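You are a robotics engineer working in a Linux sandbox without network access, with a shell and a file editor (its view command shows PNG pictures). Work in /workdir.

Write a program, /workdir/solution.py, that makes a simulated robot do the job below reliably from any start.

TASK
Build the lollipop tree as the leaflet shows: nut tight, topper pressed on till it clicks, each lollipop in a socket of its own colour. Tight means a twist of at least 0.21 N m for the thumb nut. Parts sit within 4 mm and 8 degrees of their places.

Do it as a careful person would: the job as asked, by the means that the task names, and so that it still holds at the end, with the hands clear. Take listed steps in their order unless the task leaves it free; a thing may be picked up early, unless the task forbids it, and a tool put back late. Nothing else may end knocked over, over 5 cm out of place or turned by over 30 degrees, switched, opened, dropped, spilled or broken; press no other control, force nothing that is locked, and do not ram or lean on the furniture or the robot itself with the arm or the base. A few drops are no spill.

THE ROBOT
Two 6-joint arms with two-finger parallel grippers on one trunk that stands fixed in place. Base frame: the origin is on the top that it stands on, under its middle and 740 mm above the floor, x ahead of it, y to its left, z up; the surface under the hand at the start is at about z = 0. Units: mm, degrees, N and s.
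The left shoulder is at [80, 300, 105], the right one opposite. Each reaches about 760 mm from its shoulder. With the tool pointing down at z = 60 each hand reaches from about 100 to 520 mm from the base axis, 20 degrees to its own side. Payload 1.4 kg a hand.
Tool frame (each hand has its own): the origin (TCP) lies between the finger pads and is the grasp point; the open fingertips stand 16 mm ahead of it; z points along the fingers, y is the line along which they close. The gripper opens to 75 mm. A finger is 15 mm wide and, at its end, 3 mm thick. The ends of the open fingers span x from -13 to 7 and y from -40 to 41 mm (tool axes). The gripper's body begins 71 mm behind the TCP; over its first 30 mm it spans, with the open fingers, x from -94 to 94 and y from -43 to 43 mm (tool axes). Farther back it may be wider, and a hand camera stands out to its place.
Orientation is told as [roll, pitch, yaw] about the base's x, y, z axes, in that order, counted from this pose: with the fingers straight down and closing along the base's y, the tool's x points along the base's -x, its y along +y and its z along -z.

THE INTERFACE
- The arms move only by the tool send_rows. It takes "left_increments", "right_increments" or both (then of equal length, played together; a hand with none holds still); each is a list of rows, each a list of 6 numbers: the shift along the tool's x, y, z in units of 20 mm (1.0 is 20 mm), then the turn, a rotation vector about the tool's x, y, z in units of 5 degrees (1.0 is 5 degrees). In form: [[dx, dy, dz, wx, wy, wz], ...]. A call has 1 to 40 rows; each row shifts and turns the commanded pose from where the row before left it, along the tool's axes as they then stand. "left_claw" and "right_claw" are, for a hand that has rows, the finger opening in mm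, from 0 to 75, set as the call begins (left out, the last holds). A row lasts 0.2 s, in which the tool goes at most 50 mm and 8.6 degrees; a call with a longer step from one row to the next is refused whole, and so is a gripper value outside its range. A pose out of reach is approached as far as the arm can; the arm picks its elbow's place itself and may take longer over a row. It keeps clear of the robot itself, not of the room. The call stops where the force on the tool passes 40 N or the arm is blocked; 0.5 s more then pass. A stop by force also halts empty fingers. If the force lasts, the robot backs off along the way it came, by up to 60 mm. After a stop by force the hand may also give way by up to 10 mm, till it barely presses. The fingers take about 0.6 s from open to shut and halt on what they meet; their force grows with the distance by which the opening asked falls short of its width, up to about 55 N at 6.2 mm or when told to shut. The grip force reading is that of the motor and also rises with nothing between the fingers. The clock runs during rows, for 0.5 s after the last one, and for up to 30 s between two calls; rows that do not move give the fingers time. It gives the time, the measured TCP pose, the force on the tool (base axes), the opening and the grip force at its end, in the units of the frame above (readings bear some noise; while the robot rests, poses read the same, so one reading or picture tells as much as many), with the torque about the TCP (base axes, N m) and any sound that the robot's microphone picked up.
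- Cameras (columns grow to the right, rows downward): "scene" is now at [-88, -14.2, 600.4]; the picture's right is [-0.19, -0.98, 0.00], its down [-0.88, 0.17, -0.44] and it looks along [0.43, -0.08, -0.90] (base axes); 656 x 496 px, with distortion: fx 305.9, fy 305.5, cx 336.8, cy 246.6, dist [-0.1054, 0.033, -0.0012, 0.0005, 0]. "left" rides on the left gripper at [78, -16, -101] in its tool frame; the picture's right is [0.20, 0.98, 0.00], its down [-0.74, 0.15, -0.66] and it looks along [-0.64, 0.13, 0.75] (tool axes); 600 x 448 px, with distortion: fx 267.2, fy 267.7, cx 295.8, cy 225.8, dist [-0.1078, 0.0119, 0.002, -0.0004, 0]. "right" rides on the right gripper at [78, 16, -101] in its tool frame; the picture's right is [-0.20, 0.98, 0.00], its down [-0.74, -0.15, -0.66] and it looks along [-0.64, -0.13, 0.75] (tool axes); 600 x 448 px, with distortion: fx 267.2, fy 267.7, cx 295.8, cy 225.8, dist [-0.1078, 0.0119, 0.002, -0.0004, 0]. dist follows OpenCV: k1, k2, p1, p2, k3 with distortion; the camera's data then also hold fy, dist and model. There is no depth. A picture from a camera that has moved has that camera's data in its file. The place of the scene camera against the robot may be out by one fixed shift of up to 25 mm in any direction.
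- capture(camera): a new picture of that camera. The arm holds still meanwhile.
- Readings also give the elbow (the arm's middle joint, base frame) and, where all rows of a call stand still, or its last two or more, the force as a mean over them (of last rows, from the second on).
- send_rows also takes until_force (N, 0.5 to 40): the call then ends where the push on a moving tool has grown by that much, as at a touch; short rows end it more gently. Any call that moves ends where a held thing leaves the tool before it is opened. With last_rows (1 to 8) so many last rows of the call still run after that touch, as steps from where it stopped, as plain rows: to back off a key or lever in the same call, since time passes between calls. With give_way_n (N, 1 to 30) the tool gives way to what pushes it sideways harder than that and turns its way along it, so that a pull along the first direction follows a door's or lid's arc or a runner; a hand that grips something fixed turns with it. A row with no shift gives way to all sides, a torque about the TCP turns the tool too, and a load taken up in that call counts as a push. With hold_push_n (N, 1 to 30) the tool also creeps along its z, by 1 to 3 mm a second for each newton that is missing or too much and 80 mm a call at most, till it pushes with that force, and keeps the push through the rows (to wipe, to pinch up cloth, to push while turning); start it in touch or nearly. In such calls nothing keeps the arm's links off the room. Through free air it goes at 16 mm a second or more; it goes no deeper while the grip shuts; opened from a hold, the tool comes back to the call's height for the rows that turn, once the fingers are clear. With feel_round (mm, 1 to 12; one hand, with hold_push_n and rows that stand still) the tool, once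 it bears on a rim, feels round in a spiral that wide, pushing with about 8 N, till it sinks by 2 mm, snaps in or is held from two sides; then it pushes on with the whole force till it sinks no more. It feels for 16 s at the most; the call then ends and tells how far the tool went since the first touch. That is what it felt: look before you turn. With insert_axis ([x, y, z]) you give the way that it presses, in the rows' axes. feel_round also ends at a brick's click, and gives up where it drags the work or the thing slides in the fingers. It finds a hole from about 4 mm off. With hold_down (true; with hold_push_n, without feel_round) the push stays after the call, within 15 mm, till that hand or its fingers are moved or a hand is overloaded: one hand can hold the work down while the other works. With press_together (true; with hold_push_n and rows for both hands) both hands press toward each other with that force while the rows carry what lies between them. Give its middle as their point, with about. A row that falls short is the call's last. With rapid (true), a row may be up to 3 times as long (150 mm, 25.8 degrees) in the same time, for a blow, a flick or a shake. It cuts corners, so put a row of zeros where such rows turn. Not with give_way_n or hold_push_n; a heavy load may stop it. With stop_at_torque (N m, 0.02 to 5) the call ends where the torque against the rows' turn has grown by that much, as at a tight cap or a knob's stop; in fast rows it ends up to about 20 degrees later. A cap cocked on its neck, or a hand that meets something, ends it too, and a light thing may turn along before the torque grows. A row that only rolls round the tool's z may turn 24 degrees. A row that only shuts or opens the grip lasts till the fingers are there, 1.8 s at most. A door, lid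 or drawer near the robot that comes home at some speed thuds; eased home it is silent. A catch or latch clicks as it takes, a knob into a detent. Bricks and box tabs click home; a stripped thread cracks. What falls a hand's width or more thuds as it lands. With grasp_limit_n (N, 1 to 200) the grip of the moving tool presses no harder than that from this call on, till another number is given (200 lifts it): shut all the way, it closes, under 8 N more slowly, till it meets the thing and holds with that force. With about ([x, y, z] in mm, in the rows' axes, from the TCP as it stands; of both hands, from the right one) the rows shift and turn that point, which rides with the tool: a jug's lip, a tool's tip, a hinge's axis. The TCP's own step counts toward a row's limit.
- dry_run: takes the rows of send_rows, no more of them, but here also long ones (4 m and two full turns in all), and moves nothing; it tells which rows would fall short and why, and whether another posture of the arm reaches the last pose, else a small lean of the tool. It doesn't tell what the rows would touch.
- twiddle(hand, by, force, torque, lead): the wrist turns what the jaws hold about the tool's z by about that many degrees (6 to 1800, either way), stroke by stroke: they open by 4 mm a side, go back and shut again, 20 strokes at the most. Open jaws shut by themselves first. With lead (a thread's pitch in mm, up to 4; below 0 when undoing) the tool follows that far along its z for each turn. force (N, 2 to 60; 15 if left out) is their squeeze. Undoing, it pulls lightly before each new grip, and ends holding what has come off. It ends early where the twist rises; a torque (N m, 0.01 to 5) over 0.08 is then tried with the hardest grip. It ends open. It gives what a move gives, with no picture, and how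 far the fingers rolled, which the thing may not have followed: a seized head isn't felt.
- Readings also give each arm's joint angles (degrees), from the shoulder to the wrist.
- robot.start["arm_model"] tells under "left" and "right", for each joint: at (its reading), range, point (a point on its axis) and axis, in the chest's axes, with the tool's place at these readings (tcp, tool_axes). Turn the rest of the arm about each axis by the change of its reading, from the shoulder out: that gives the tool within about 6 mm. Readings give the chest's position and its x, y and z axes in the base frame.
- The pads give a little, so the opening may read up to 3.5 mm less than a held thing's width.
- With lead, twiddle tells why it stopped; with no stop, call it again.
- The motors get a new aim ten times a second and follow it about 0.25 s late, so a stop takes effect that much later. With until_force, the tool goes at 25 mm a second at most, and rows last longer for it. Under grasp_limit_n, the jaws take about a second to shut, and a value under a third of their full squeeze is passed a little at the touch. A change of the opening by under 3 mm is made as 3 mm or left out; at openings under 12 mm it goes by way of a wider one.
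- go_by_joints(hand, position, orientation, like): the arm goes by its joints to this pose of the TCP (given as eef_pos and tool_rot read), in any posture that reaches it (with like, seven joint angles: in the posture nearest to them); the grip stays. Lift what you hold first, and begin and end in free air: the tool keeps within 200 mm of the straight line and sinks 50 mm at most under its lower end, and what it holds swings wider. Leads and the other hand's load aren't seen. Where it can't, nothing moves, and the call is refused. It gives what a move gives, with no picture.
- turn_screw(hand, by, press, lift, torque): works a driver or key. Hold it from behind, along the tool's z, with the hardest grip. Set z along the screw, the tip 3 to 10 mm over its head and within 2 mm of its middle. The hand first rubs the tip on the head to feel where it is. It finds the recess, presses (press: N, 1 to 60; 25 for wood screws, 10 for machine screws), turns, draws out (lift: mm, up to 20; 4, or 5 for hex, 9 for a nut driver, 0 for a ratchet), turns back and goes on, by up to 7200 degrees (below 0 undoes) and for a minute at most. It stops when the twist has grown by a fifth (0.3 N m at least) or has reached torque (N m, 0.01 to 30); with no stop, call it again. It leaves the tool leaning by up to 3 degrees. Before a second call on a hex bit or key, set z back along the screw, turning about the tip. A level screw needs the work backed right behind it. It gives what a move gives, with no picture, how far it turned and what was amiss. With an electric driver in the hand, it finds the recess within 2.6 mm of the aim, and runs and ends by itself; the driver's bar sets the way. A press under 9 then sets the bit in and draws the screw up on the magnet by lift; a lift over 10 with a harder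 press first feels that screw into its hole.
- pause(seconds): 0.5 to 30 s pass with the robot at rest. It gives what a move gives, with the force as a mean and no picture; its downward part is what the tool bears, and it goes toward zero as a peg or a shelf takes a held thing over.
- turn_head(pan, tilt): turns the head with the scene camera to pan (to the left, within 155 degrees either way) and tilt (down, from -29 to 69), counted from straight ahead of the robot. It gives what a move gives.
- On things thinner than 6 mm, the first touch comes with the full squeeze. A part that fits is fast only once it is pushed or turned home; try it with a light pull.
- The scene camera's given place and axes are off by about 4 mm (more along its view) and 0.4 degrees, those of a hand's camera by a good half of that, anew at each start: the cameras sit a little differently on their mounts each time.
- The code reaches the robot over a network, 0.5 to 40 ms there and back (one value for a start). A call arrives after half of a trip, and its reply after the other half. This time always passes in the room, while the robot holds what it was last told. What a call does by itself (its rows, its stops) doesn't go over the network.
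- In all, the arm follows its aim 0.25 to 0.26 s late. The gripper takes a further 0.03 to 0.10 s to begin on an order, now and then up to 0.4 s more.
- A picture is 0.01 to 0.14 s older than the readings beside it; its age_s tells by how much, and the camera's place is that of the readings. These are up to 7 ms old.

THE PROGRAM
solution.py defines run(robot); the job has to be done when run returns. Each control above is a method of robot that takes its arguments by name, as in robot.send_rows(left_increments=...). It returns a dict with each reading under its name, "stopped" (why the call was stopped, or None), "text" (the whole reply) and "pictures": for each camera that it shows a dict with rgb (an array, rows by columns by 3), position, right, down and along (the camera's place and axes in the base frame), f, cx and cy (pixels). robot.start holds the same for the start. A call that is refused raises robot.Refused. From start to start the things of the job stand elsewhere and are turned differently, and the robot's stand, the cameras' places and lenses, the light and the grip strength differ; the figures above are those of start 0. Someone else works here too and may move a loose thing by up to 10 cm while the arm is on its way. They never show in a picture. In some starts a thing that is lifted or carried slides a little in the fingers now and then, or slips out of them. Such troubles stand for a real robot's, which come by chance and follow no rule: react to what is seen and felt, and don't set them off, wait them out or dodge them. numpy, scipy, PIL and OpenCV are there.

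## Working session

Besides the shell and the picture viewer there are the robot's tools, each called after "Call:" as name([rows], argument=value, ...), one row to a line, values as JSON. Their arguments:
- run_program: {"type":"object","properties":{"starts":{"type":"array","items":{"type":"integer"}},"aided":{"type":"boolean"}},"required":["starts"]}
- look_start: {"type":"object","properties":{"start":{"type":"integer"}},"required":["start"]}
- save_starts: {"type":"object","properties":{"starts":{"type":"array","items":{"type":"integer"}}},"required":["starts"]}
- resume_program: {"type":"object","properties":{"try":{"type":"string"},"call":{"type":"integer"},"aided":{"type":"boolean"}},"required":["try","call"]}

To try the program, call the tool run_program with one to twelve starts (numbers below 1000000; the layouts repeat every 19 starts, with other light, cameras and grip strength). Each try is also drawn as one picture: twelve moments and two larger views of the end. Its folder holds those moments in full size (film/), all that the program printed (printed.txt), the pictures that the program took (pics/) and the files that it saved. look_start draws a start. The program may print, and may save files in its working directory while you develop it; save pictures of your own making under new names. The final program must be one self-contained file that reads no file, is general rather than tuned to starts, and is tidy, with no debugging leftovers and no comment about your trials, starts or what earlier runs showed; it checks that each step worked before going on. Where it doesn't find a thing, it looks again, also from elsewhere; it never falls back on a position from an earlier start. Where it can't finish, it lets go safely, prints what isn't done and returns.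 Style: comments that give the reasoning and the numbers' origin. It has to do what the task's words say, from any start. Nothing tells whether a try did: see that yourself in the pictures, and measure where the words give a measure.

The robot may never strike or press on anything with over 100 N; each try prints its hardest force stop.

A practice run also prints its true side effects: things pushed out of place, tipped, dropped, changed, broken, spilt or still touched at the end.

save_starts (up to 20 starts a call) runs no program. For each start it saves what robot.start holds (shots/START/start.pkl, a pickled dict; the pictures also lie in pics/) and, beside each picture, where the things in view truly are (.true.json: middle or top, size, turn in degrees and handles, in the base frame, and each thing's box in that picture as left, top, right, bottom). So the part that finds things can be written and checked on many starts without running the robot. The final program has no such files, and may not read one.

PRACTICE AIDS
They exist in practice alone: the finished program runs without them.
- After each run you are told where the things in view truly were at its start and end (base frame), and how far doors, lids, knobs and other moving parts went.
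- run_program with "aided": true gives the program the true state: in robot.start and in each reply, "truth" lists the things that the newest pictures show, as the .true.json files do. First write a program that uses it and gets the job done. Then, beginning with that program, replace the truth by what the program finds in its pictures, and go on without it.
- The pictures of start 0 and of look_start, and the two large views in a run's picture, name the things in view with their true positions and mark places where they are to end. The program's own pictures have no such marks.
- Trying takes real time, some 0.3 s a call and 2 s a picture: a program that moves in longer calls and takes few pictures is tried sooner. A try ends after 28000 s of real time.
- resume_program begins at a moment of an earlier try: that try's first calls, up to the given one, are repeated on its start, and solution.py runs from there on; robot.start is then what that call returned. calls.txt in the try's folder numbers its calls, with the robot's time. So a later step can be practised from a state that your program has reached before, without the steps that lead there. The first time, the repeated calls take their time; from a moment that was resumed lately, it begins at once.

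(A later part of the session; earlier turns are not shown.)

```bash
cd /workdir; cat src/00_head.py src/10_geometry.py src/20_shapes.py src/30_arm.py
```

```text
"""Builds the lollipop tree."""

from itertools import combinations, product

import cv2
import numpy as np
from scipy import ndimage
from scipy.sparse import csr_matrix
from scipy.spatial.transform import Rotation

cv2.setNumThreads(1)


# ----------------------------------------------------------------------------------------------
# Geometry
# ----------------------------------------------------------------------------------------------

X, Y, Z = np.eye(3)


def unit(v):
    v = np.asarray(v, float)
    return v / np.maximum(np.linalg.norm(v, axis=-1, keepdims=True), 1e-12)


def norm(v):
    return np.linalg.norm(v, axis=-1)


def angle(a, b):
    return np.degrees(np.arccos(np.clip(np.sum(unit(a) * unit(b), -1), -1, 1)))


def heading(degrees):
    """Level unit vectors at these angles from the base's x."""
    a = np.radians(degrees)
    return np.stack([np.cos(a), np.sin(a), np.zeros_like(a)], -1)


def bearing(v):
    return np.degrees(np.arctan2(v[..., 1], v[..., 0]))


def square_to(axis):
    """Two unit vectors that make a right-handed frame with this axis."""
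    u = unit(np.cross(Y if abs(axis[1]) < 0.9 else Z, axis))
    return u, np.cross(axis, u)


def turn(axis, degrees):
    """Poses (4 x 4) that turn about axis 0, 1 or 2; an array of angles gives an array of poses."""
    a = np.radians(np.asarray(degrees, float))
    i, j = (axis + 1) % 3, (axis + 2) % 3
    T = np.zeros(a.shape + (4, 4))
    T[..., axis, axis] = T[..., 3, 3] = 1
    T[..., i, i] = T[..., j, j] = np.cos(a)
    T[..., j, i] = np.sin(a)
    T[..., i, j] = -T[..., j, i]
    return T


def shift(p):
    p = np.asarray(p, float)
    T = np.broadcast_to(np.eye(4), p.shape[:-1] + (4, 4)).copy()
    T[..., :3, 3] = p
    return T


def frame(origin, z, x_like):
    """Poses with this origin and z, whose x lies as near to x_like as it can."""
    z = unit(z)
    y = unit(np.cross(z, x_like))
    origin, y, z = np.broadcast_arrays(np.asarray(origin, float), y, z)
    T = shift(origin)
    T[..., :3, :3] = np.stack([np.cross(y, z), y, z], -1)
    return T


def inverse(T):
    out = T.copy()
    out[..., :3, :3] = np.swapaxes(T[..., :3, :3], -1, -2)
    out[..., :3, 3] = -np.einsum("...ji,...j->...i", T[..., :3, :3], T[..., :3, 3])
    return out


def carry(T, points):
    """Points (n x 3) given in the frames T, in the frame that T is given in."""
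    return np.asarray(points, float) @ np.swapaxes(T[..., :3, :3], -1, -2) + T[..., None, :3, 3]


def pose_of(step):
    """A shift (mm) and a rotation vector (degrees) as a pose."""
    T = shift(step[:3])
    T[:3, :3] = Rotation.from_rotvec(step[3:], degrees=True).as_matrix()
    return T


def mounted_about(T, step):
    """A pose shifted along the base's axes and turned about them, through its own origin."""
    return shift(T[:3, 3]) @ pose_of(step) @ shift(-T[:3, 3]) @ T


def step_of(T):
    return np.r_[T[:3, 3], Rotation.from_matrix(T[:3, :3]).as_rotvec(degrees=True)]


def between(A, B, mm=10.0, degrees=4.0):
    """Poses on the straight way from A (left out) to B, no farther apart than told."""
    step = step_of(inverse(A) @ B)
    n = max(1, int(np.ceil(max(norm(step[:3]) / mm, norm(step[3:]) / degrees))))
    return np.array([A @ pose_of(step * (i + 1) / n) for i in range(n)])


def least_squares(residuals, x, steps=8):
    """Gauss-Newton with numerical slopes; gives the solution and its covariance."""
    x = np.array(x, float)
    for _ in range(steps):
        r = residuals(x)
        J = np.stack([(residuals(x + d) - r) / 1e-3 for d in np.eye(len(x)) * 1e-3], 1)
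        covariance = np.linalg.inv(J.T @ J + 1e-9 * np.eye(len(x)))
        change = covariance @ (J.T @ r)
        x -= change
        if np.abs(change).max() < 3e-3:
            break
    return x, covariance


# ----------------------------------------------------------------------------------------------
# Kinematics
# ----------------------------------------------------------------------------------------------

# The six joints in right-handed angles: base yaw, shoulder, elbow, wrist pitch, wrist swing, roll.
# Axes, offsets and ranges are those of robot.start["arm_model"]; side is +1 left, -1 right.
JOINT_AXES = (2, 1, 1, 1, 0, 2)
LINKS = ((20, 0, 105), (0, 0, 264), (-60, 0, 245), (0, 0, 74.1), (0, 0, 0), (44, 0, 166.3))
JOINT_LOW = np.array([-148.0, -88, 15, -88, -88, -118])  # with the elbow at 14 the arm is straight
JOINT_HIGH = np.array([148.0, 118, 175, 88, 88, 118])
TOOL_DOWN = np.diag([-1.0, 1, -1, 1])

# Weight (N) at the middle of each link from the upper arm on, as usual for an arm of this size.
# Under it the gears bend (degrees per N m) and take up their play (degrees) unseen by the motors;
# both were fitted to hand camera pictures over the whole workspace.
LINK_WEIGHTS = (0, 14, 10, 4.4, 3.9, 6.9)
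GEAR_BEND = np.array([0, 0.04, 0.08, 0.18, 0.2, 0])
GEAR_PLAY = np.array([0, 0, 0, 0.13, 0.13, 0.08])
YAW_PLAY = 0.1


def arm_foot(side):
    return np.array([60.0, 300 * side, 0])


def chain(q, side):
    """The frames of the six joints and of the tool, for any array of joint angles."""
    q = np.asarray(q, float)
    T, frames = shift(arm_foot(side)), []
    for k, (axis, link) in enumerate(zip(JOINT_AXES, LINKS)):
        T = T @ turn(axis, q[..., k])
        frames.append(T)
        T = T @ shift(link)
    return frames + [T]


def forward(q, side):
    return chain(q, side)[-1]


def backward(T, side):
    """Joint angles (elbow up) for any array of tool poses; where the arm is too short, it is stretched toward them."""
    wrist = (T @ shift(-np.array(LINKS[5])))[..., :3, 3] - arm_foot(side)
    yaw = bearing(wrist)
    M = turn(2, -yaw) @ T
    lean = np.degrees(np.arctan2(M[..., 0, 2], M[..., 2, 2])) % 360
    swing = -np.degrees(np.arcsin(np.clip(M[..., 1, 2], -1, 1)))
    roll = bearing((turn(0, -swing) @ turn(1, -lean) @ M)[..., :3, 0])
    out = norm(wrist[..., :2]) - LINKS[0][0] - LINKS[3][2] * np.sin(np.radians(lean))
    up = wrist[..., 2] - LINKS[0][2] - LINKS[3][2] * np.cos(np.radians(lean))
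    upper, fore = LINKS[1][2], norm(LINKS[2])
    bend = np.arccos(np.clip((out**2 + up**2 - upper**2 - fore**2) / (2 * upper * fore), -1, 1))
    shoulder = np.degrees(np.arctan2(out, up) - np.arctan2(fore * np.sin(bend), upper + fore * np.cos(bend)))
    elbow = np.degrees(bend + np.arctan2(-LINKS[2][0], LINKS[2][2]))
    return np.stack([yaw, shoulder, elbow, lean - shoulder - elbow, swing, roll], -1)


def sag(q, side):
    """How far the links hang off the motors' angles under their own weight."""
    frames = chain(q, side)
    places = [F[..., :3, 3] for F in frames]
    middles = [(a + b) / 2 for a, b in zip(places[:5], places[1:6])]
    middles.append((frames[5] @ shift([5, 0, 80]))[..., :3, 3])
    torque = np.stack([
        sum(np.sum(np.cross(middles[k] - places[j], -Z) * frames[j][..., :3, axis], -1) * LINK_WEIGHTS[k]
            for k in range(j, 6)) for j, axis in enumerate(JOINT_AXES)], -1) / 1000
    return GEAR_BEND * torque + GEAR_PLAY * np.tanh(torque / 0.03)


def read_pose(reply, name):
    """The tool's pose as the motors tell it."""
    roll, pitch, yaw = reply[name + "_tool_rot"]
    return shift(reply[name + "_eef_pos"]) @ turn(2, yaw) @ turn(1, pitch) @ turn(0, roll) @ TOOL_DOWN


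# ----------------------------------------------------------------------------------------------
# Shapes, for keeping clear of things and for knowing them in pictures
# ----------------------------------------------------------------------------------------------

class Solid:
    """A box with rounded upright edges (radius) and a rounded skin (skin), given by its middle.

    That one form covers blocks, rods and balls, and with a radius that grows by flare toward its
    top, cones. corners are points whose hull is the shape.
    """

    def __init__(self, pose, half, radius, skin, colour, corners=None, flare=0.0):
        self.pose, self.half, self.radius, self.skin = pose, np.array(half, float), radius, skin
        self.colour, self.corners, self.flare = colour, corners, flare
        self.extent = self.half + skin + (radius + abs(flare)) * (X + Y)

    def distance(self, points):
        """From points in the thing's frame; below zero inside."""
        local = (points - self.pose[:3, 3]) @ self.pose[:3, :3]
        x, y, z = np.moveaxis(np.abs(local) - self.half, -1, 0)
        out = np.hypot(np.maximum(x, 0), np.maximum(y, 0)) + np.minimum(np.maximum(x, y), 0) - self.radius
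        if self.flare:
            out = out - self.flare * np.clip(local[..., 2] / self.half[2], -1, 1)
        return np.hypot(np.maximum(out, 0), np.maximum(z, 0)) + np.minimum(np.maximum(out, z), 0) - self.skin


def ring(radius, z, n=48):
    return heading(np.arange(n) * 360 / n) * radius + Z * z


def ball(middle, radius, colour=None):
    return Solid(shift(middle), (0, 0, 0), 0, radius, colour)


def rod(a, b, radius, colour=None, radius_b=None):
    """A cylinder from a to b, or with radius_b a cone."""
    a, b = np.array(a, float), np.array(b, float)
    radius_b, half = radius_b or radius, norm(b - a) / 2
    pose = frame((a + b) / 2, b - a, square_to(unit(b - a))[0])
    corners = carry(pose, np.r_[ring(radius, -half), ring(radius_b, half)])
    return Solid(pose, (0, 0, half), (radius + radius_b) / 2, 0, colour, corners, (radius_b - radius) / 2)


def block(pose, size, colour=None):
    half = np.array(size) / 2
    return Solid(pose, half, 0, 0, colour, carry(pose, half * list(product((-1, 1), repeat=3))))


class Thing:
    """Solids that move together. kind says what it is; pose is None while its place isn't known."""

    def __init__(self, kind, solids, pose=None, colour=None, name=None):
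        self.kind, self.solids, self.pose, self.colour, self.name = kind, solids, pose, colour, name or kind

    @property
    def place(self):
        return self.pose[:3, 3]

    @property
    def axis(self):
        return self.pose[:3, 2]

    def at(self, pose):
        return Thing(self.kind, self.solids, pose, self.colour, self.name)

    def distance(self, points):
        local = (points - self.place) @ self.pose[:3, :3]
        return np.min([solid.distance(local) for solid in self.solids], 0)

    def bounds(self):
        poses = self.pose @ np.array([solid.pose for solid in self.solids])
        reach = np.einsum("nij,nj->ni", np.abs(poses[:, :3, :3]), [solid.extent for solid in self.solids])
        return (poses[:, :3, 3] - reach).min(0), (poses[:, :3, 3] + reach).max(0)


class Obstacles:
    """Things to keep clear of."""

    FAR = 25.0  # gaps wider than this aren't told apart

    def __init__(self, things):
        self.things = [(thing, *thing.bounds()) for thing in things]

    def gap(self, middles, radii):
        """The least gap to any thing, for each of n sets of balls (n x m x 3)."""
        least = np.full(len(middles), self.FAR)
        if not len(middles):
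            return least
        reach = np.broadcast_to(radii, middles.shape[:2])
        low = (middles - reach[..., None]).min(0) - self.FAR
        high = (middles + reach[..., None]).max(0) + self.FAR
        for thing, a, b in self.things:
            columns = np.flatnonzero(((low < b) & (high > a)).all(1))
            if len(columns):
                p, r = middles[:, columns], reach[:, columns]
                near = np.nonzero(np.maximum(a - p, p - b).max(-1) < r + self.FAR)
                np.minimum.at(least, near[0], thing.distance(p[near]) - r[near])
        return least

    def hide(self, eyes, point):
        """For each eye, whether something stands between it and the point."""
        way = np.r_[np.arange(0.01, 0.4, 0.015), np.arange(0.4, 0.95, 0.04)]
        return self.gap(point + (eyes - point)[:, None] * way[:, None], 0.0) < 2


# The hand in its tool frame, traced from pictures of it. A finger is a wedge: at each z it reaches
# from the x given here to x = 6.5, with this thickness.
FINGER = ((15.5, -5, 2.5), (8, -9.5, 4.5), (0, -15, 6), (-9, -21, 8), (-20, -31, 11), (-33, -42, 16),
          (-48, -66, 21), (-62, -94, 24))


def hand_balls(opening, side):
    """Balls (x, y, z, radius) that cover the hand, the camera first."""
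    balls = [(76, -16 * side, -100, 17)] + [(x, -0.15 * x * side, -110, 10) for x in (0, 25, 50)]  # camera, bracket
    for z, x, thick in FINGER:
        r = thick / 2
        row = np.linspace(x + r, 6.5 - r, 2 + int((6.5 - x) / max(7, 1.4 * thick)))
        balls += [(x, s * (opening / 2 + r), min(z, 15.5 - r), r) for x in row for s in (-1, 1)]
    balls += [(x, y, -82, 14) for x in np.linspace(-82, -6, 6) for y in (-29, 29)]  # the body's sides
    balls += [(x, 0, -82, 14) for x in (-57, -32, -6)]
    balls += [(-87, y, z, 10) for y in np.linspace(-34, 34, 6) for z in (-68, -83)]  # its back
    balls += [(-44, 0, z, 31) for z in (-112, -140, -170)]  # motors
    return np.array(balls, float)


# Balls on the links, by the joint frame that they ride in: upper arm and elbow, forearm, wrist and its motor.
LINK_BALLS = ((1, [(0, 0, 150, 48), (0, 0, 205, 50), (0, 0, 264, 56)]),
              (2, [(-60, 0, z, 42) for z in (25, 80, 135, 190, 245)]),
              (3, [(0, 0, 30, 42), (0, 0, 74, 42), (-60, 0, 74, 41)]))


def arm_balls(q, side, hand):
    """Middles (n x m x 3) and radii of the balls on the links and of these balls on the tool."""
    frames = chain(q, side)
    groups = [(frames[k], np.array(balls, float)) for k, balls in LINK_BALLS] + [(frames[6], hand)]
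    return (np.concatenate([carry(F, balls[:, :3]) for F, balls in groups], -2),
            np.concatenate([balls[:, 3] for _, balls in groups]))


def trunk(feet, pad):
    """The mast with the head, and each arm's plate and first joint.

    The controller keeps the hands about 12 mm off their hulls; pad allows for that.
    """
    mast = [rod(0 * Z, 50 * Z, 53 + pad / 2), rod(50 * Z, 90 * Z, 38 + pad / 2), rod(50 * Z, 560 * Z, 22 + pad),
            ball((-40, 0, 590), 100)]
    pedestal = [block(np.eye(4), np.array([74, length, 2 * height]) + 2 * pad) for length, height in ((202, 10), (140, 35))]
    pedestal.append(rod(0 * Z, 140 * Z, 58 + pad))
    return [Thing("trunk", mast, np.eye(4))] + [Thing("trunk", pedestal, shift(foot)) for foot in feet]


# ----------------------------------------------------------------------------------------------
# Moving an arm
# ----------------------------------------------------------------------------------------------

class Trouble(Exception):
    """A step can't go on as it is."""


class NoWay(Trouble):
    """An arm is shut in, or its goal is."""


# About how far the hand goes (mm) for one degree of each joint.
LEVERS = np.array([8.0, 8, 7, 4.5, 3.5, 2.2])
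# N m for each radian by which a joint is kept from its aim, as its readings show when it presses.
STIFFNESS = np.array([80.0, 80, 80, 10, 10, 10])


def spare(q, caution=1.0):
    """Degrees left before the nearest joint limit; -99 where there is no such posture.

    The elbow and the swing stay further from their ends, and the wrist 90 mm off the base's axis:
    near those, two joints do the same, and the controller might pick another posture than the one meant.
    """
    left = np.minimum(q - JOINT_LOW, JOINT_HIGH - q) - caution * np.array([0, 0, 11, 0, 10, 0])
    out = chain(q * [0, 1, 1, 1, 1, 1], 1)[4][..., 0, 3] - arm_foot(1)[0]
    return np.where(out > 90, left.min(-1), -99.0)


BARRED = "the controller keeps the arm from going there"


class Arm:
    """One arm. Poses are true ones; joint angles q are those that the motors read."""

    def __init__(self, robot, name):
        self.robot, self.name, self.side = robot, name, 1 if name == "left" else -1
        self.forget()
        self.yaw_way = 0.0
        self.load, self.width = None, 0.0  # the thing held, posed in the tool frame, and its width between the pads
        self.way_back = None  # while the hand is in a tight place: the pose and opening with which it came in
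        self.q = backward(read_pose(robot.start, name), self.side)
        self.note(robot.start)
        self.aim = self.read

    def correct(self, errors):
        """Takes the truth less what is given: for the joints, the camera's pose, the foot's place and lean."""
        self.zeros, self.mount = errors[:6], errors[6:12]
        self.stand = shift(arm_foot(self.side)) @ pose_of(np.r_[errors[12:], 0]) @ shift(-arm_foot(self.side))
        self.foot = arm_foot(self.side) + errors[12:15] * [1, 1, 0]

    def forget(self):
        self.correct(np.zeros(17))
        self.doubt = 0.07  # error per mm of reach: 4 degrees, until the errors are known

    def note(self, reply):
        self.reply, self.read = reply, read_pose(reply, self.name)
        q = backward(self.read, self.side)
        if abs(q[0] - self.q[0]) > 0.2:
            self.yaw_way = np.sign(q[0] - self.q[0])
        self.q, self.opening = q, reply[self.name + "_opening"]
        self.force, self.torque = (np.array(reply[self.name + key]) for key in ("_wrist_force", "_wrist_torque"))

    def hang(self, q):
        """What sag and the base joint's play add to the read angles."""
        return sag(q, self.side) - [YAW_PLAY * self.yaw_way, 0, 0, 0, 0, 0]

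    def tool(self, q):
        return self.stand @ forward(q + self.zeros + self.hang(q), self.side)

    @property
    def pose(self):
        return self.tool(self.q)

    @property
    def held(self):
        """The held thing, posed in the base frame."""
        return self.load.at(self.pose @ self.load.pose)

    def joints(self, poses):
        q = backward(inverse(self.stand) @ poses, self.side) - self.zeros
        return q - self.hang(q)

    def balls(self, q, hand):
        middles, radii = arm_balls(q + self.zeros + self.hang(q), self.side, hand)
        return carry(self.stand, middles), radii + self.doubt * norm(middles - self.foot)

    def as_seen(self):
        middles, radii = self.balls(self.q, hand_balls(self.opening, self.side))
        return Thing("arm", list(map(ball, middles, radii)), np.eye(4), name=self.name)

    def as_thing(self, q=None):
        """The arm in a few balls, with room to spare."""
        middles, radii = self.balls(self.q if q is None else q, hand_balls(self.opening, self.side))
        kept = []
        for middle, radius in zip(middles, np.maximum(radii, 25)):
            if all(norm(middle - other) > 25 for other, _ in kept):
                kept.append((middle, radius + 22))  # the controller halts an arm that far from the other
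        return Thing("arm", [ball(*one) for one in kept], np.eye(4))

    def play(self, aims, claw=None):
        """Sends the commanded pose through these aims; tells why it was stopped, if it was."""
        for first in range(0, len(aims), 40):
            part = np.array(aims[first:first + 40])
            steps = inverse(np.concatenate([self.aim[None], part[:-1]])) @ part
            call = {self.name + "_increments": [(step_of(s) / [20, 20, 20, 5, 5, 5]).tolist() for s in steps]}
            if claw is not None:
                call[self.name + "_claw"] = float(np.clip(claw, 0, 75))
            try:
                self.note(self.robot.send_rows(**call))
            except self.robot.Refused as refusal:
                raise Trouble(f"a move was refused: {refusal}")
            stopped = self.reply["stopped"] or (BARRED if "out of reach" in self.reply["text"] else None)
            self.aim = self.read if stopped else part[-1]  # after a stop the robot sets the commanded pose itself
            # The pads give 3.5 mm at the most.
            if self.load and (self.opening < self.width - 6 or "left the tool" in (stopped or "")):
                lost, self.load = self.load, None
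                raise Trouble(f"the {lost.name} slipped out of the fingers")
            if stopped:
                return stopped
        return None

    def claw(self, opening):
        return self.play([self.aim] * 2, opening)

    def sweep(self, stations, speed=1.0):
        """Goes through these joint angles, easing in and out at each so that no corner is cut."""
        aims, a = [], backward(self.aim, self.side)
        for b in stations:
            way = forward(a + (b - a) * np.linspace(0, 1, 101)[:, None], self.side)
            turned = np.degrees(norm(Rotation.from_matrix((inverse(way[:-1]) @ way[1:])[:, :3, :3]).as_rotvec()))
            # Full speed is 40 mm or 7.5 degrees a row, safely under the limits of 50 and 8.6.
            rows = np.r_[0, np.cumsum(np.maximum(norm(np.diff(way[:, :3, 3], axis=0)) / 40, turned / 7.5) + 1e-6)]
            n = int(np.ceil(rows[-1] / speed)) + 3
            pace = np.minimum(1, np.minimum(np.arange(n) + 1, n - np.arange(n)) / 4)
            share = np.interp(np.cumsum(pace) / pace.sum() * rows[-1], rows, np.linspace(0, 1, 101))
            aims += list(forward(a + (b - a) * share[:, None], self.side))
            a = b
        stopped = self.play(aims + aims[-1:])
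        if norm((self.aim - self.read)[:3, 3]) > 10:  # in free air the tool rests within 5 mm of its aim
            self.aim = self.read
        return stopped

    def line(self, pose, mm=12.0, keep_lag=False):
        """Goes straight to a pose. With keep_lag the aim stays as far ahead of the tool as it is."""
        q = self.joints(pose)
        goal = forward(q, self.side) @ (inverse(self.read) @ self.aim if keep_lag else np.eye(4))
        aims = between(self.aim, goal, mm, mm / 3)
        if spare(np.concatenate([[q], backward(aims, self.side)]), 0.1).min() < -2:
            raise Trouble("a straight move leaves the arm's reach")
        stopped = self.play([*aims, goal])
        if stopped is BARRED and norm(self.pose[:3, 3] - pose[:3, 3]) > 4:
            raise Trouble(BARRED)
        return None if stopped is BARRED else stopped

    def follow(self, poses):
        """Goes through poses that lie a row apart, as far as the joints' ranges allow."""
        aims = forward(np.clip(self.joints(np.array([*poses, poses[-1]])), JOINT_LOW, JOINT_HIGH), self.side)
        return self.play([*between(self.aim, aims[0], 6, 3), *aims[1:]])

    @property
    def presses(self):
        """Whether the hand presses on something. In free air the joints' friction reads as 6 N at the most."""
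        return norm(self.force) > 8

    def settle(self, pose, point=(0, 0, 0), within=0.6):
        """Takes up the joints' lag, till this point of the tool reads as where the pose puts it.

        That lag then stays in the commanded pose, so that moves from here start without it.
        Tells whether the hand got there without meeting something.
        """
        for tries_left in range(4, -1, -1):
            off = norm(carry(pose, [point]) - carry(self.pose, [point]))[0]
            there = off < within and norm(step_of(inverse(pose) @ self.pose)[3:]) < 1
            if there or not tries_left or self.presses or self.line(pose, 4, True):
                break
        if off > 2.5 and self.presses:
            return False
        self.aim = self.read
        return True

    def back_out(self):
        """Takes the hand straight back out of a tight place, opening it first if it holds nothing."""
        if self.way_back:
            (pose, opening), self.way_back = self.way_back, None
            if not self.load and self.opening < opening - 2:
                self.line(self.pose)  # it stops pressing, so that it doesn't jump as the fingers open
                self.claw(opening)
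            self.line(pose, 8 if self.load else 12)

    def lead(self, q, force, points):
        """By how much each joint's aim has to lead to press with a force (N, base axes) at points.

        The wrist is far softer than the arm, so an aim straight beyond the work would push askew.
        """
        torques = [np.sum(np.cross(points - F[..., :3, 3], force) * F[..., :3, axis], -1)
                   for F, axis in zip(chain(q, self.side), JOINT_AXES)]
        return np.degrees(np.stack(torques, -1) / 1000 / STIFFNESS)

    def press(self, rest, force, point):
        """Presses with a force at a point of the tool, over what it does with the aim rest."""
        q = backward(rest, self.side) + self.lead(self.q, force, carry(self.read, [point])[0])
        aim = forward(np.clip(q, JOINT_LOW, JOINT_HIGH), self.side)
        return self.play([*between(self.aim, aim, 8, 2), aim, aim])


class Space:
    """Where an arm, with this opening and this load, is clear of the table and of these things."""

    TABLE_BONUS = 3.0  # the table's height is known better than any thing's place

    def __init__(self, arm, things, opening=None, load=None):
        self.arm, self.obstacles = arm, Obstacles(things)
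        self.hand = hand_balls(arm.opening if opening is None else opening, arm.side)
        if load is not None:
            self.hand = np.r_[self.hand, load_balls(load)]
        self.rng, self.barred = np.random.default_rng(0), []

    def gap(self, q):
        if not len(q):
            return np.zeros(0)
        middles, radii = self.arm.balls(q, self.hand)
        table = (middles[..., 2] - radii).min(1) + self.TABLE_BONUS
        # The controller keeps the camera well off the own upper arm, and lets the fingers come nearer.
        hand = slice(-len(self.hand), None, 4)
        own = norm(middles[:, hand, None] - middles[:, None, :3]) - radii[..., hand, None] - radii[..., None, :3]
        own = np.minimum(own.min((1, 2)) + 15, own[:, 0].min(1) - 26)
        return np.min([self.obstacles.gap(middles, radii), table, own], 0)

    def way_gap(self, ways, wanted=True):
        """The least gap along each way (any array of lists of poses); -99 where the arm can't follow it.

        Near a joint's limit, less of the gap is counted: there the tool can't be steered freely.
        """
        q = self.arm.joints(ways)
        left = spare(q).min(-1)
        gap, good = np.full(left.shape, -99.0), (left > 1.5) & wanted
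        for step in np.moveaxis(q, -2, 0):
            gap[good] = np.minimum(np.where(gap[good] > -99, gap[good], 3 * left[good]), self.gap(step[good]))
            good = good & (gap > -3)
        return gap

    def route(self, goal, margin=14.0):
        """Stations from the present posture to the goal: straight, or by two random trees."""
        ends = np.array([np.clip(self.arm.q, JOINT_LOW, JOINT_HIGH), goal])
        end_gaps, end_spare = self.gap(ends), min(2.0, spare(ends).min() - 0.1)

        def free(a, b):
            q = a + (b - a) * np.linspace(0, 1, 2 + int(norm((b - a) * LEVERS) / 12))[:, None]
            # The ends may lie close to things; the margin grows from what they have.
            wanted = (end_gaps - 1 + 0.08 * norm((q[:, None] - ends) * LEVERS)).min(1)
            for place in self.barred:
                if norm((q - place) * LEVERS).min() < min(160, 0.8 * norm((ends - place) * LEVERS).min()):
                    return False
            return (spare(q) >= end_spare).all() and (self.gap(q) >= np.minimum(margin, wanted)).all()

        if free(*ends):
            return [goal]
        trees = [[[ends[0]]], [[ends[1]]]]
        for attempt in range(900):
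            own, other = trees[attempt % 2], trees[1 - attempt % 2]
            toward = own[self.rng.integers(len(own))][-1] + self.rng.normal(size=6) / LEVERS * self.rng.choice([40, 100, 220])
            toward[1] -= self.rng.uniform(0, 15)  # a raised shoulder is clear of most things
            branch = min(own, key=lambda path: norm((path[-1] - toward) * LEVERS))
            if not free(branch[-1], toward):
                continue
            own.append(branch + [toward])
            nearest = min(other, key=lambda path: norm((path[-1] - toward) * LEVERS))
            if free(toward, nearest[-1]):
                path = (own[-1] + nearest[::-1])[::1 if own is trees[0] else -1]
                stations, i = [], 0
                while i < len(path) - 1:
                    i = next(j for j in range(len(path) - 1, i, -1) if j == i + 1 or free(path[i], path[j]))
                    stations.append(path[i])
                return stations
        raise NoWay("no clear way for the arm")

    def go(self, goal):
        """Takes the arm to a posture. Where the controller bars the way, it goes back and round that place."""
        start, speed = self.arm.q, 0.6 if self.arm.load else 1.0  # the slower pace keeps a load from creeping
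        for _ in range(3):
            stopped = self.arm.sweep(self.route(goal), speed)
            if stopped is not BARRED or norm((self.arm.q - goal) * LEVERS) < 40:
                break
            place = self.arm.q
            self.arm.sweep(self.route(start), speed)
            self.barred.append(place)
        if stopped:
            raise Trouble(stopped if stopped is BARRED else "the arm met something on its way")


def load_balls(load):
    """Balls (in the tool frame) that cover a held thing."""
    balls = []
    for solid in load.solids:
        length, r = solid.half[2], solid.extent[0]
        if solid.skin:
            local = [(0, 0, 0, r)]
        elif r < 8:
            local = [(0, 0, z, r) for z in np.linspace(r - length, length - r, 2 + int(length / 4))]
        else:
            local = [(*p, 2) for z in np.linspace(2 - length, length - 2, 1 + int(length / 4))
                     for p in ring(r - 2, z, 6 + int(r / 2))] + [(0, 0, 2 - length, 2)]
        local = np.array(local, float)
        balls.append(np.c_[carry(load.pose @ solid.pose, local[:, :3]), local[:, 3]])
    return np.concatenate(balls)
```

```bash
cd /workdir; cat src/40_camera.py src/50_parts.py src/60_fitting.py
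```

```text
# ----------------------------------------------------------------------------------------------
# Cameras
# ----------------------------------------------------------------------------------------------

class Lens:
    """A camera's optics, with OpenCV's distortion. Points are in the camera's frame."""

    def __init__(self, picture):
        self.focus = np.array([picture["f"], picture["fy"]])
        self.middle = np.array([picture["cx"], picture["cy"]])
        self.dist = np.array(picture["dist"], float)
        self.size = np.array(picture["rgb"].shape[1::-1])

    def pixels(self, points):
        depth = points[..., 2]
        x, y = points[..., 0] / np.maximum(depth, 1e-3), points[..., 1] / np.maximum(depth, 1e-3)
        k1, k2, p1, p2, _ = self.dist
        rr = x * x + y * y
        radial = 1 + (k1 + k2 * np.minimum(rr, 3)) * np.minimum(rr, 3)  # the formula folds back outside the picture
        bent = np.stack([x * radial + 2 * p1 * x * y + p2 * (rr + 2 * x * x),
                         y * radial + p1 * (rr + 2 * y * y) + 2 * p2 * x * y], -1)
        return np.where((depth > 1)[..., None], np.clip(bent * self.focus + self.middle, -9e3, 9e3), -9e3)

    def rays(self, pixels):
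        flat = ((np.asarray(pixels, float) - self.middle) / self.focus).reshape(-1, 1, 2)
        flat = cv2.undistortPointsIter(flat, np.eye(3), self.dist, None, None, (cv2.TERM_CRITERIA_COUNT, 20, 0))
        return unit(np.c_[flat[:, 0], np.ones(len(flat))]).reshape(np.shape(pixels)[:-1] + (3,))


def sample(image, pixels, smooth=True):
    """The image's values at any array of pixels; zero outside it."""
    flat = pixels.reshape(-1, 2).astype(np.float32)
    padded = np.r_[flat, np.zeros((-len(flat) % 1024 or 1024, 2), np.float32)].reshape(-1, 1024, 2)
    values = cv2.remap(image, padded, None, cv2.INTER_LINEAR if smooth else cv2.INTER_NEAREST)
    return values.reshape((-1,) + image.shape[2:])[:len(flat)].reshape(pixels.shape[:-1] + image.shape[2:])


def unhidden(lens, mount, opening, pad):
    """The part of a hand camera's picture that the hand itself leaves free."""
    fingers = [[(x, s * (opening / 2 + y), z) for z, back, thick in rows for x in (back, 6.5) for y in (0, thick)]
               for s in (-1, 1) for rows in zip(FINGER, FINGER[1:])]
    body = [(x, y, z) for x in (-94, -40, 8) for y in np.linspace(-52, 52, 5) for z in (-58, -95)]
    hidden = np.zeros(lens.size[::-1], np.uint8)
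    for piece in fingers + [body]:
        cv2.fillConvexPoly(hidden, cv2.convexHull(lens.pixels(carry(inverse(mount), piece)).round().astype(np.int32)), 1)
    return 1 - cv2.dilate(hidden, cv2.getStructuringElement(cv2.MORPH_ELLIPSE, (2 * pad + 1,) * 2))


class View:
    """A picture and where its camera stood. Its owner is an arm or the head."""

    def __init__(self, picture, owner):
        self.rgb, self.lens, self.owner = picture["rgb"], Lens(picture), owner
        self.given = frame(picture["position"], picture["along"], picture["right"])
        self.on_hand = isinstance(owner, Arm)
        if self.on_hand:
            self.q, self.opening = owner.q + owner.hang(owner.q), owner.opening
            self.given = inverse(owner.read) @ self.given
        self.correct()

    def correct(self):
        """Places the camera by what is known of its errors by now."""
        self.pose = self.mount = mounted(self.given, self.owner.mount)
        self.free = np.ones(self.rgb.shape[:2], np.uint8)
        if self.on_hand:
            self.tool = self.owner.stand @ forward(self.q + self.owner.zeros, self.owner.side)
            self.pose = self.tool @ self.mount
            # 5 mm of unknown mount move the fingers' image by 14 px.
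            self.free = unhidden(self.lens, self.mount, self.opening, 16 if self.owner.doubt else 3)
        self.free[:2] = self.free[-2:] = self.free[:, :2] = self.free[:, -2:] = 0

    @property
    def eye(self):
        return self.pose[:3, 3]

    def pixels(self, points):
        return self.lens.pixels((points - self.eye) @ self.pose[:3, :3])

    def rays(self, pixels):
        return self.lens.rays(pixels) @ self.pose[:3, :3].T

    def scale(self, point):
        """Pixels to the millimetre at a point."""
        return self.lens.focus[0] / norm(point - self.eye)

    def sees(self, points):
        return sample(self.free, self.pixels(np.asarray(points, float)), False) > 0

    def colours(self, points):
        return sample(self.rgb, self.pixels(points)).astype(np.float32)


class Head:
    """The head with the scene camera."""

    name = "scene"

    def __init__(self, robot):
        self.robot, self.mount = robot, np.zeros(6)

    def look(self, pan):
        self.robot.turn_head(pan=float(pan), tilt=55)  # at this tilt the table's whole depth is in the picture
        return View(self.robot.capture(camera="scene")["pictures"]["scene"], self)


def snap(arm):
    arm.last_view = View(arm.robot.capture(camera=arm.name)["pictures"][arm.name], arm)
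    return arm.last_view


def mounted(given, error):
    return shift(error[:3]) @ given @ pose_of(np.r_[0, 0, 0, error[3:]])


# ----------------------------------------------------------------------------------------------
# The kit. Sizes (mm) were measured in calibrated pictures of the parts.
# ----------------------------------------------------------------------------------------------

STALKED, RINGS = ("lollipop", "topper"), ("short sleeve", "long sleeve", "nut")
HEIGHTS = {"base": 22, "short sleeve": 22, "large tier": 15.5, "long sleeve": 45.5, "small tier": 15.5, "nut": 13.5}
CHAMFER, SHOULDER, STUD_TOP = 112, 119.5, 150.5  # heights on the post
STACK_TOP = sum(HEIGHTS.values()) - HEIGHTS["nut"]
THREAD_TOP, PITCH = 128, 1.25  # over its thread the stud is plain, and the nut slides
TOPPER_DEPTH = 8.5  # how far it goes onto the stud
SOCKET_LENGTH, SOCKET_DEPTH = 25, 21
RACK_TOP = 25


def lollipop(colour):
    """Head, twist of the wrapper, stick. Its origin is the head's middle; z runs down the stick."""
    solids = [ball((0, 0, 0), 12.6, colour), rod(12 * Z, 22.3 * Z, 2.5, colour, 5.3), rod(22.3 * Z, 77.2 * Z, 1.9, "white")]
    return Thing("lollipop", solids, colour=colour, name=colour + " lollipop")


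def topper():
    """Ball, stem and foot, with axes like a lollipop's."""
    solids = [ball((0, 0, 0), 19.5, "pink"), rod(19 * Z, 36 * Z, 4.8, "white"), rod(36 * Z, 41 * Z, 4.8, "white", 8),
              rod(41 * Z, 52.3 * Z, 8, "white", 12.6)]
    return Thing("topper", solids, colour="pink")


def sleeve(kind):
    return Thing(kind, [rod(0 * Z, HEIGHTS[kind] * Z, 14, "red")], colour="red")


def nut():
    return Thing("nut", [rod(0 * Z, HEIGHTS["nut"] * Z, 15.9, "brass")], colour="brass")


def tier(kind):
    """Hub, disc and sockets, which lean out by 16 degrees. The hole's long side lies along x."""
    radius, colours = (82, ("red", "yellow") * 4) if kind == "large tier" else (52, ("green", "purple", "orange") * 2)
    solids = [rod(3.5 * Z, HEIGHTS[kind] * Z, 13.5), rod(0 * Z, 3.5 * Z, radius, "white")]
    for k, colour in enumerate(colours):
        place = turn(2, 360 * k / len(colours)) @ shift((radius - 12, 0, 3.5)) @ turn(1, 16)
        solids.append(rod(*carry(place, [0 * Z, SOCKET_LENGTH * Z]), 5.9, colour))
    return Thing(kind, solids, colour="white")


def base():
    """Disc, its rise, the post (which mirrors the disc, so has no outline), its chamfer and the stud."""
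    chamfer = block(shift(Z * (CHAMFER + SHOULDER) / 2), (16, 10, SHOULDER - CHAMFER), "steel")
    chamfer.corners[chamfer.corners[:, 2] > CHAMFER + 1, 0] *= 9 / 16
    solids = [rod(0 * Z, 11 * Z, 74.6, "red"), rod(11 * Z, HEIGHTS["base"] * Z, 70, None, 14),
              block(shift(Z * CHAMFER / 2), (16, 10, CHAMFER)), chamfer, rod(SHOULDER * Z, STUD_TOP * Z, 3.9)]
    return Thing("base", solids, colour="red")


def rack(length):
    return Thing("rack", [block(shift(RACK_TOP / 2 * Z), (length, 90, RACK_TOP), "pine")], colour="pine", name=f"{length} mm rack")


def leaflet():
    """The sheet, from its lower edge, and the wedge behind it."""
    solids = [block(turn(1, 22.4) @ shift((2, 0, 146)), (4, 420, 292), "white"), block(shift((90, 0, 60)), (80, 420, 120))]
    return Thing("leaflet", solids, colour="white")


def length_of(thing):
    """From the ball's middle to the other end."""
    return thing.solids[-1].pose[2, 3] + thing.solids[-1].half[2]


def middle_of(thing):
    """The middle of the solid by which it is taken."""
    return (thing.pose @ thing.solids[0].pose)[:3, 3]


def end_of(thing):
    """The middle of the end that goes into or onto its place."""
    return thing.place + thing.axis * (length_of(thing) if thing.kind in STALKED else 0)


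def width_of(thing, part=0):
    return 2 * thing.solids[part].extent[0]


# ----------------------------------------------------------------------------------------------
# Laying a thing's shape over pictures
# ----------------------------------------------------------------------------------------------

# Each colour as a stretch in the plane of log(red / green) and log(green / blue), from its look in
# glare to its look in shade, and half the stretch's width. Lights and cameras shift it by 0.06.
COLOURS = {"red": ((0.65, 0.02), (1.6, 0.3), 0.24), "orange": ((0.68, 0.7), (0.72, 1.6), 0.2),
           "yellow": ((0.15, 0.85), (0.2, 1.9), 0.2), "brass": ((0.26, 0.9), (0.42, 1.7), 0.24),
           "green": ((-0.45, 0.55), (-0.8, 1.05), 0.24), "purple": ((0.25, -0.35), (0.6, -0.9), 0.2),
           "pink": ((0.5, -0.24), (0.85, -0.26), 0.18), "wood": ((0.16, 0.18), (0.34, 0.42), 0.12),
           "white": ((0.0, 0.0), (0.06, 0.1), 0.17), "pine": ((0.26, 0.42), (0.45, 0.65), 0.13)}


def tint(rgb):
    logs = np.log(rgb.astype(np.float32) + 6)  # the 6 keeps the grain of dark pixels from counting as colour
    return logs[..., 0] - logs[..., 1], logs[..., 1] - logs[..., 2]


def likeness(tints, colour):
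    """From 0 to 1, how well tints match a colour."""
    (a, b), (far_a, far_b), width = COLOURS[colour]
    a, b, da, db = tints[0] - a, tints[1] - b, far_a - a, far_b - b
    along = np.clip((a * da + b * db) / (da * da + db * db), 0, 1)
    return np.clip(2 - 1.5 * np.hypot(a - along * da, b - along * db) / width, 0, 1)


def contrast(inside, outside, colour):
    """From 0 to 1, how much two colours look like the two sides of the edge of a thing of this colour."""
    if colour == "steel":  # it has any look but that of the red base behind it
        return contrast(outside, inside, "red")
    own = likeness(tint(inside), colour)
    if colour in ("white", "pine"):  # pale things differ from the table more in brightness than in tint
        channel = 2 if colour == "white" else 1
        return own * np.clip(np.log((inside[..., channel] + 6) / (outside[..., channel] + 6)) / 0.3, 0, 1)
    return np.clip(own - likeness(tint(outside), colour), 0, 1)


def outline(solid, eye, spacing):
    """Points on a solid's outline as seen from the eye, with outward directions; in the thing's frame."""
    middle = solid.pose[:3, 3]
    ahead, distance = unit(middle - eye), norm(middle - eye)
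    across = np.array(square_to(ahead))
    if solid.corners is None:
        n = max(12, int(2 * np.pi * solid.skin / spacing))
        out, lean = ring(1, 0, n)[:, :2] @ across, solid.skin / distance
        return middle + solid.skin * (out * np.sqrt(1 - lean**2) - ahead * lean), out
    rays = solid.corners - eye
    flat = rays @ across.T / np.maximum(rays @ ahead, 1)[:, None] * distance
    hull = cv2.convexHull(flat.astype(np.float32), returnPoints=False)[:, 0]
    hull = np.r_[hull, hull[0]]
    length = np.r_[0, np.cumsum(norm(np.diff(flat[hull], axis=0)))]
    n = int(np.clip(length[-1] / spacing, 12, 70))
    where = np.interp((np.arange(n) + 0.5) / n * length[-1], length, np.arange(len(hull)))
    a, b = solid.corners[hull[where.astype(int)]], solid.corners[hull[where.astype(int) + 1]]
    points = a + (b - a) * (where % 1)[:, None]
    out = unit(np.cross(b - a, points - eye))
    return points, out * np.sign(np.sum(out * (points - middle), 1))[:, None]


def hidden(points, view, things):
    """For each point, whether one of the things stands between it and the camera. Its own arm is in view.free."""
    steps, rays = np.r_[1.5:20:2.5, 20:70:5, 70:260:9], view.eye - points
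    way = points[:, None] + unit(rays)[:, None] * np.minimum(steps, norm(rays)[:, None])[..., None]
    low, high, covered = way.min((0, 1)), way.max((0, 1)), np.zeros(len(points), bool)
    for thing in things:
        a, b = thing.bounds()
        if thing.name != view.owner.name and (a < high).all() and (b > low).all():
            covered |= (thing.distance(way) < -0.2).any(1)
    return covered


class Edges:
    """A thing's outline in one view, and where the picture shows an edge near each point of it."""

    def __init__(self, thing, view, reach, others):
        self.view, eye = view, carry(inverse(thing.pose), [view.eye])[0]
        scale = view.scale(thing.place)
        pieces = [(k, *outline(solid, eye, max(1.5, 2.5 / scale))) for k, solid in enumerate(thing.solids) if solid.colour]
        solid = np.concatenate([np.full(len(points), k) for k, points, _ in pieces])
        points, out = (np.concatenate([piece[k] for piece in pieces]) for k in (1, 2))
        placed, beside = carry(thing.pose, points), carry(thing.pose, points + 0.5 * out)
        shown = view.sees(placed)
        if shown.any():
            shown[shown] = ~hidden(beside[shown], view, [thing, *others])
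        self.solid, self.points = solid[shown], points[shown]
        pixels = view.pixels(placed[shown])
        tangent = unit(view.pixels(placed + np.cross(beside - placed, unit(placed - view.eye)))[shown] - pixels)
        self.normal = tangent[:, ::-1] * [1, -1]
        self.normal *= np.sign(np.sum(self.normal * (view.pixels(beside[shown]) - pixels), 1))[:, None]
        self.pixels, self.strength = pixels, np.zeros(len(pixels))
        if len(pixels):
            self.search(thing, max(1.5, reach * scale), scale)

    def search(self, thing, reach, scale):
        """Colours are read every half pixel across the outline, and compared 2 px to either side."""
        n = int(np.ceil(2 * reach))
        offsets = np.arange(-n - 4, n + 5) / 2
        across = self.pixels[:, None] + self.normal[:, None] * offsets[:, None]
        rgb, free = sample(self.view.rgb, across).astype(np.float32), sample(self.view.free, across, False)
        inside, outside, score = rgb[:, :-8].copy(), rgb[:, 8:], np.zeros((len(rgb), 2 * n + 1))
        for k in np.unique(self.solid):
            solid, mine = thing.solids[k], self.solid == k
            if solid.corners is not None and solid.radius and solid.radius * scale < 2.5:
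                inside[mine] = rgb[mine, 2:-6]  # a thin rod is narrower than that
            score[mine] = contrast(inside[mine], outside[mine], solid.colour)
        # The edge lies where the colour changes fastest from the inner one to the outer one.
        slope = np.sum((rgb[:, 3:-5] - rgb[:, 5:-3]) * unit(inside - outside), -1)
        score *= free[:, :-8] * free[:, 8:]
        best = (score * np.sqrt(np.maximum(slope, 0)) / (1 + (offsets[4:-4] / reach) ** 2 / 2)).argmax(1)
        rows = np.arange(len(rgb))
        way = unit(inside[rows, best] - outside[rows, best])
        near = best[:, None] + np.arange(1, 8)
        drop = np.maximum(-np.diff(np.sum(rgb[rows[:, None], near] * way[:, None], -1)), 0) ** 2 + 1e-6
        found = np.sum(drop * (offsets[near[:, :-1]] + 0.25), 1) / drop.sum(1)
        self.pixels = self.pixels + self.normal * found[:, None]
        self.strength = score[rows, best] * np.clip(slope[rows, best] / 6, 0, 1)

    def misses(self, pose):
        return np.sum((self.view.pixels(carry(pose, self.points)) - self.pixels) * self.normal, 1)


class Fit:
    """The pose at which a thing's outline best meets the edges in some views.

    spread tells how far the present pose may be out: mm along and degrees about the given axes,
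    through the thing's origin. share is, for each solid, the part of its visible outline that was
    found, and count the number of outline points that it rests on.
    """

    def __init__(self, thing, views, spread, reaches=(5, 2.5, 1.2), others=(), axes=np.eye(4)):
        about = shift(thing.place) @ frame(np.zeros(3), axes[:3, 2], axes[:3, 0])
        rest, spread, x = inverse(about) @ thing.pose, np.array(spread, float), np.zeros(6)

        def posed(x):
            return about @ pose_of(x * spread) @ rest

        for reach in reaches:
            edges = [Edges(thing.at(posed(x)), view, reach, others) for view in views]

            def misses(x):
                pose = posed(x)
                return np.concatenate([np.zeros(0)] + [e.misses(pose) for e in edges])

            strength = np.concatenate([np.zeros(0)] + [e.strength for e in edges])
            # Neighbouring points share their errors, so a view counts as 25 of them at the most.
            weight = np.concatenate([np.zeros(0)] + [e.strength * min(1, 5 / np.sqrt(e.strength.sum() + 1)) for e in edges])
            wide = np.concatenate([np.zeros(0)] + [np.full(len(e.points), reach * e.view.scale(thing.place)) for e in edges])
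            for narrowing in (0.6, 0.35, 0.2):
                tolerance = np.maximum(0.5, wide * narrowing)
                trust = weight / tolerance / np.sqrt(1 + (misses(x) / tolerance) ** 2)
                x, covariance = least_squares(lambda x: np.r_[trust * misses(x), x], x, 1)
        self.pose, self.doubt = posed(x), np.sqrt(np.diag(covariance)) * spread
        solid = np.concatenate([np.zeros(0, int)] + [e.solid for e in edges])
        self.count = np.bincount(solid, minlength=len(thing.solids))
        met = (strength > 0.3) & (np.abs(misses(x)) < np.maximum(1.0, 0.6 * wide))
        self.share = np.bincount(solid, met, len(thing.solids)) / np.maximum(self.count, 1)
        self.quality, self.edges = met.sum() / max(len(met), 1), edges
```

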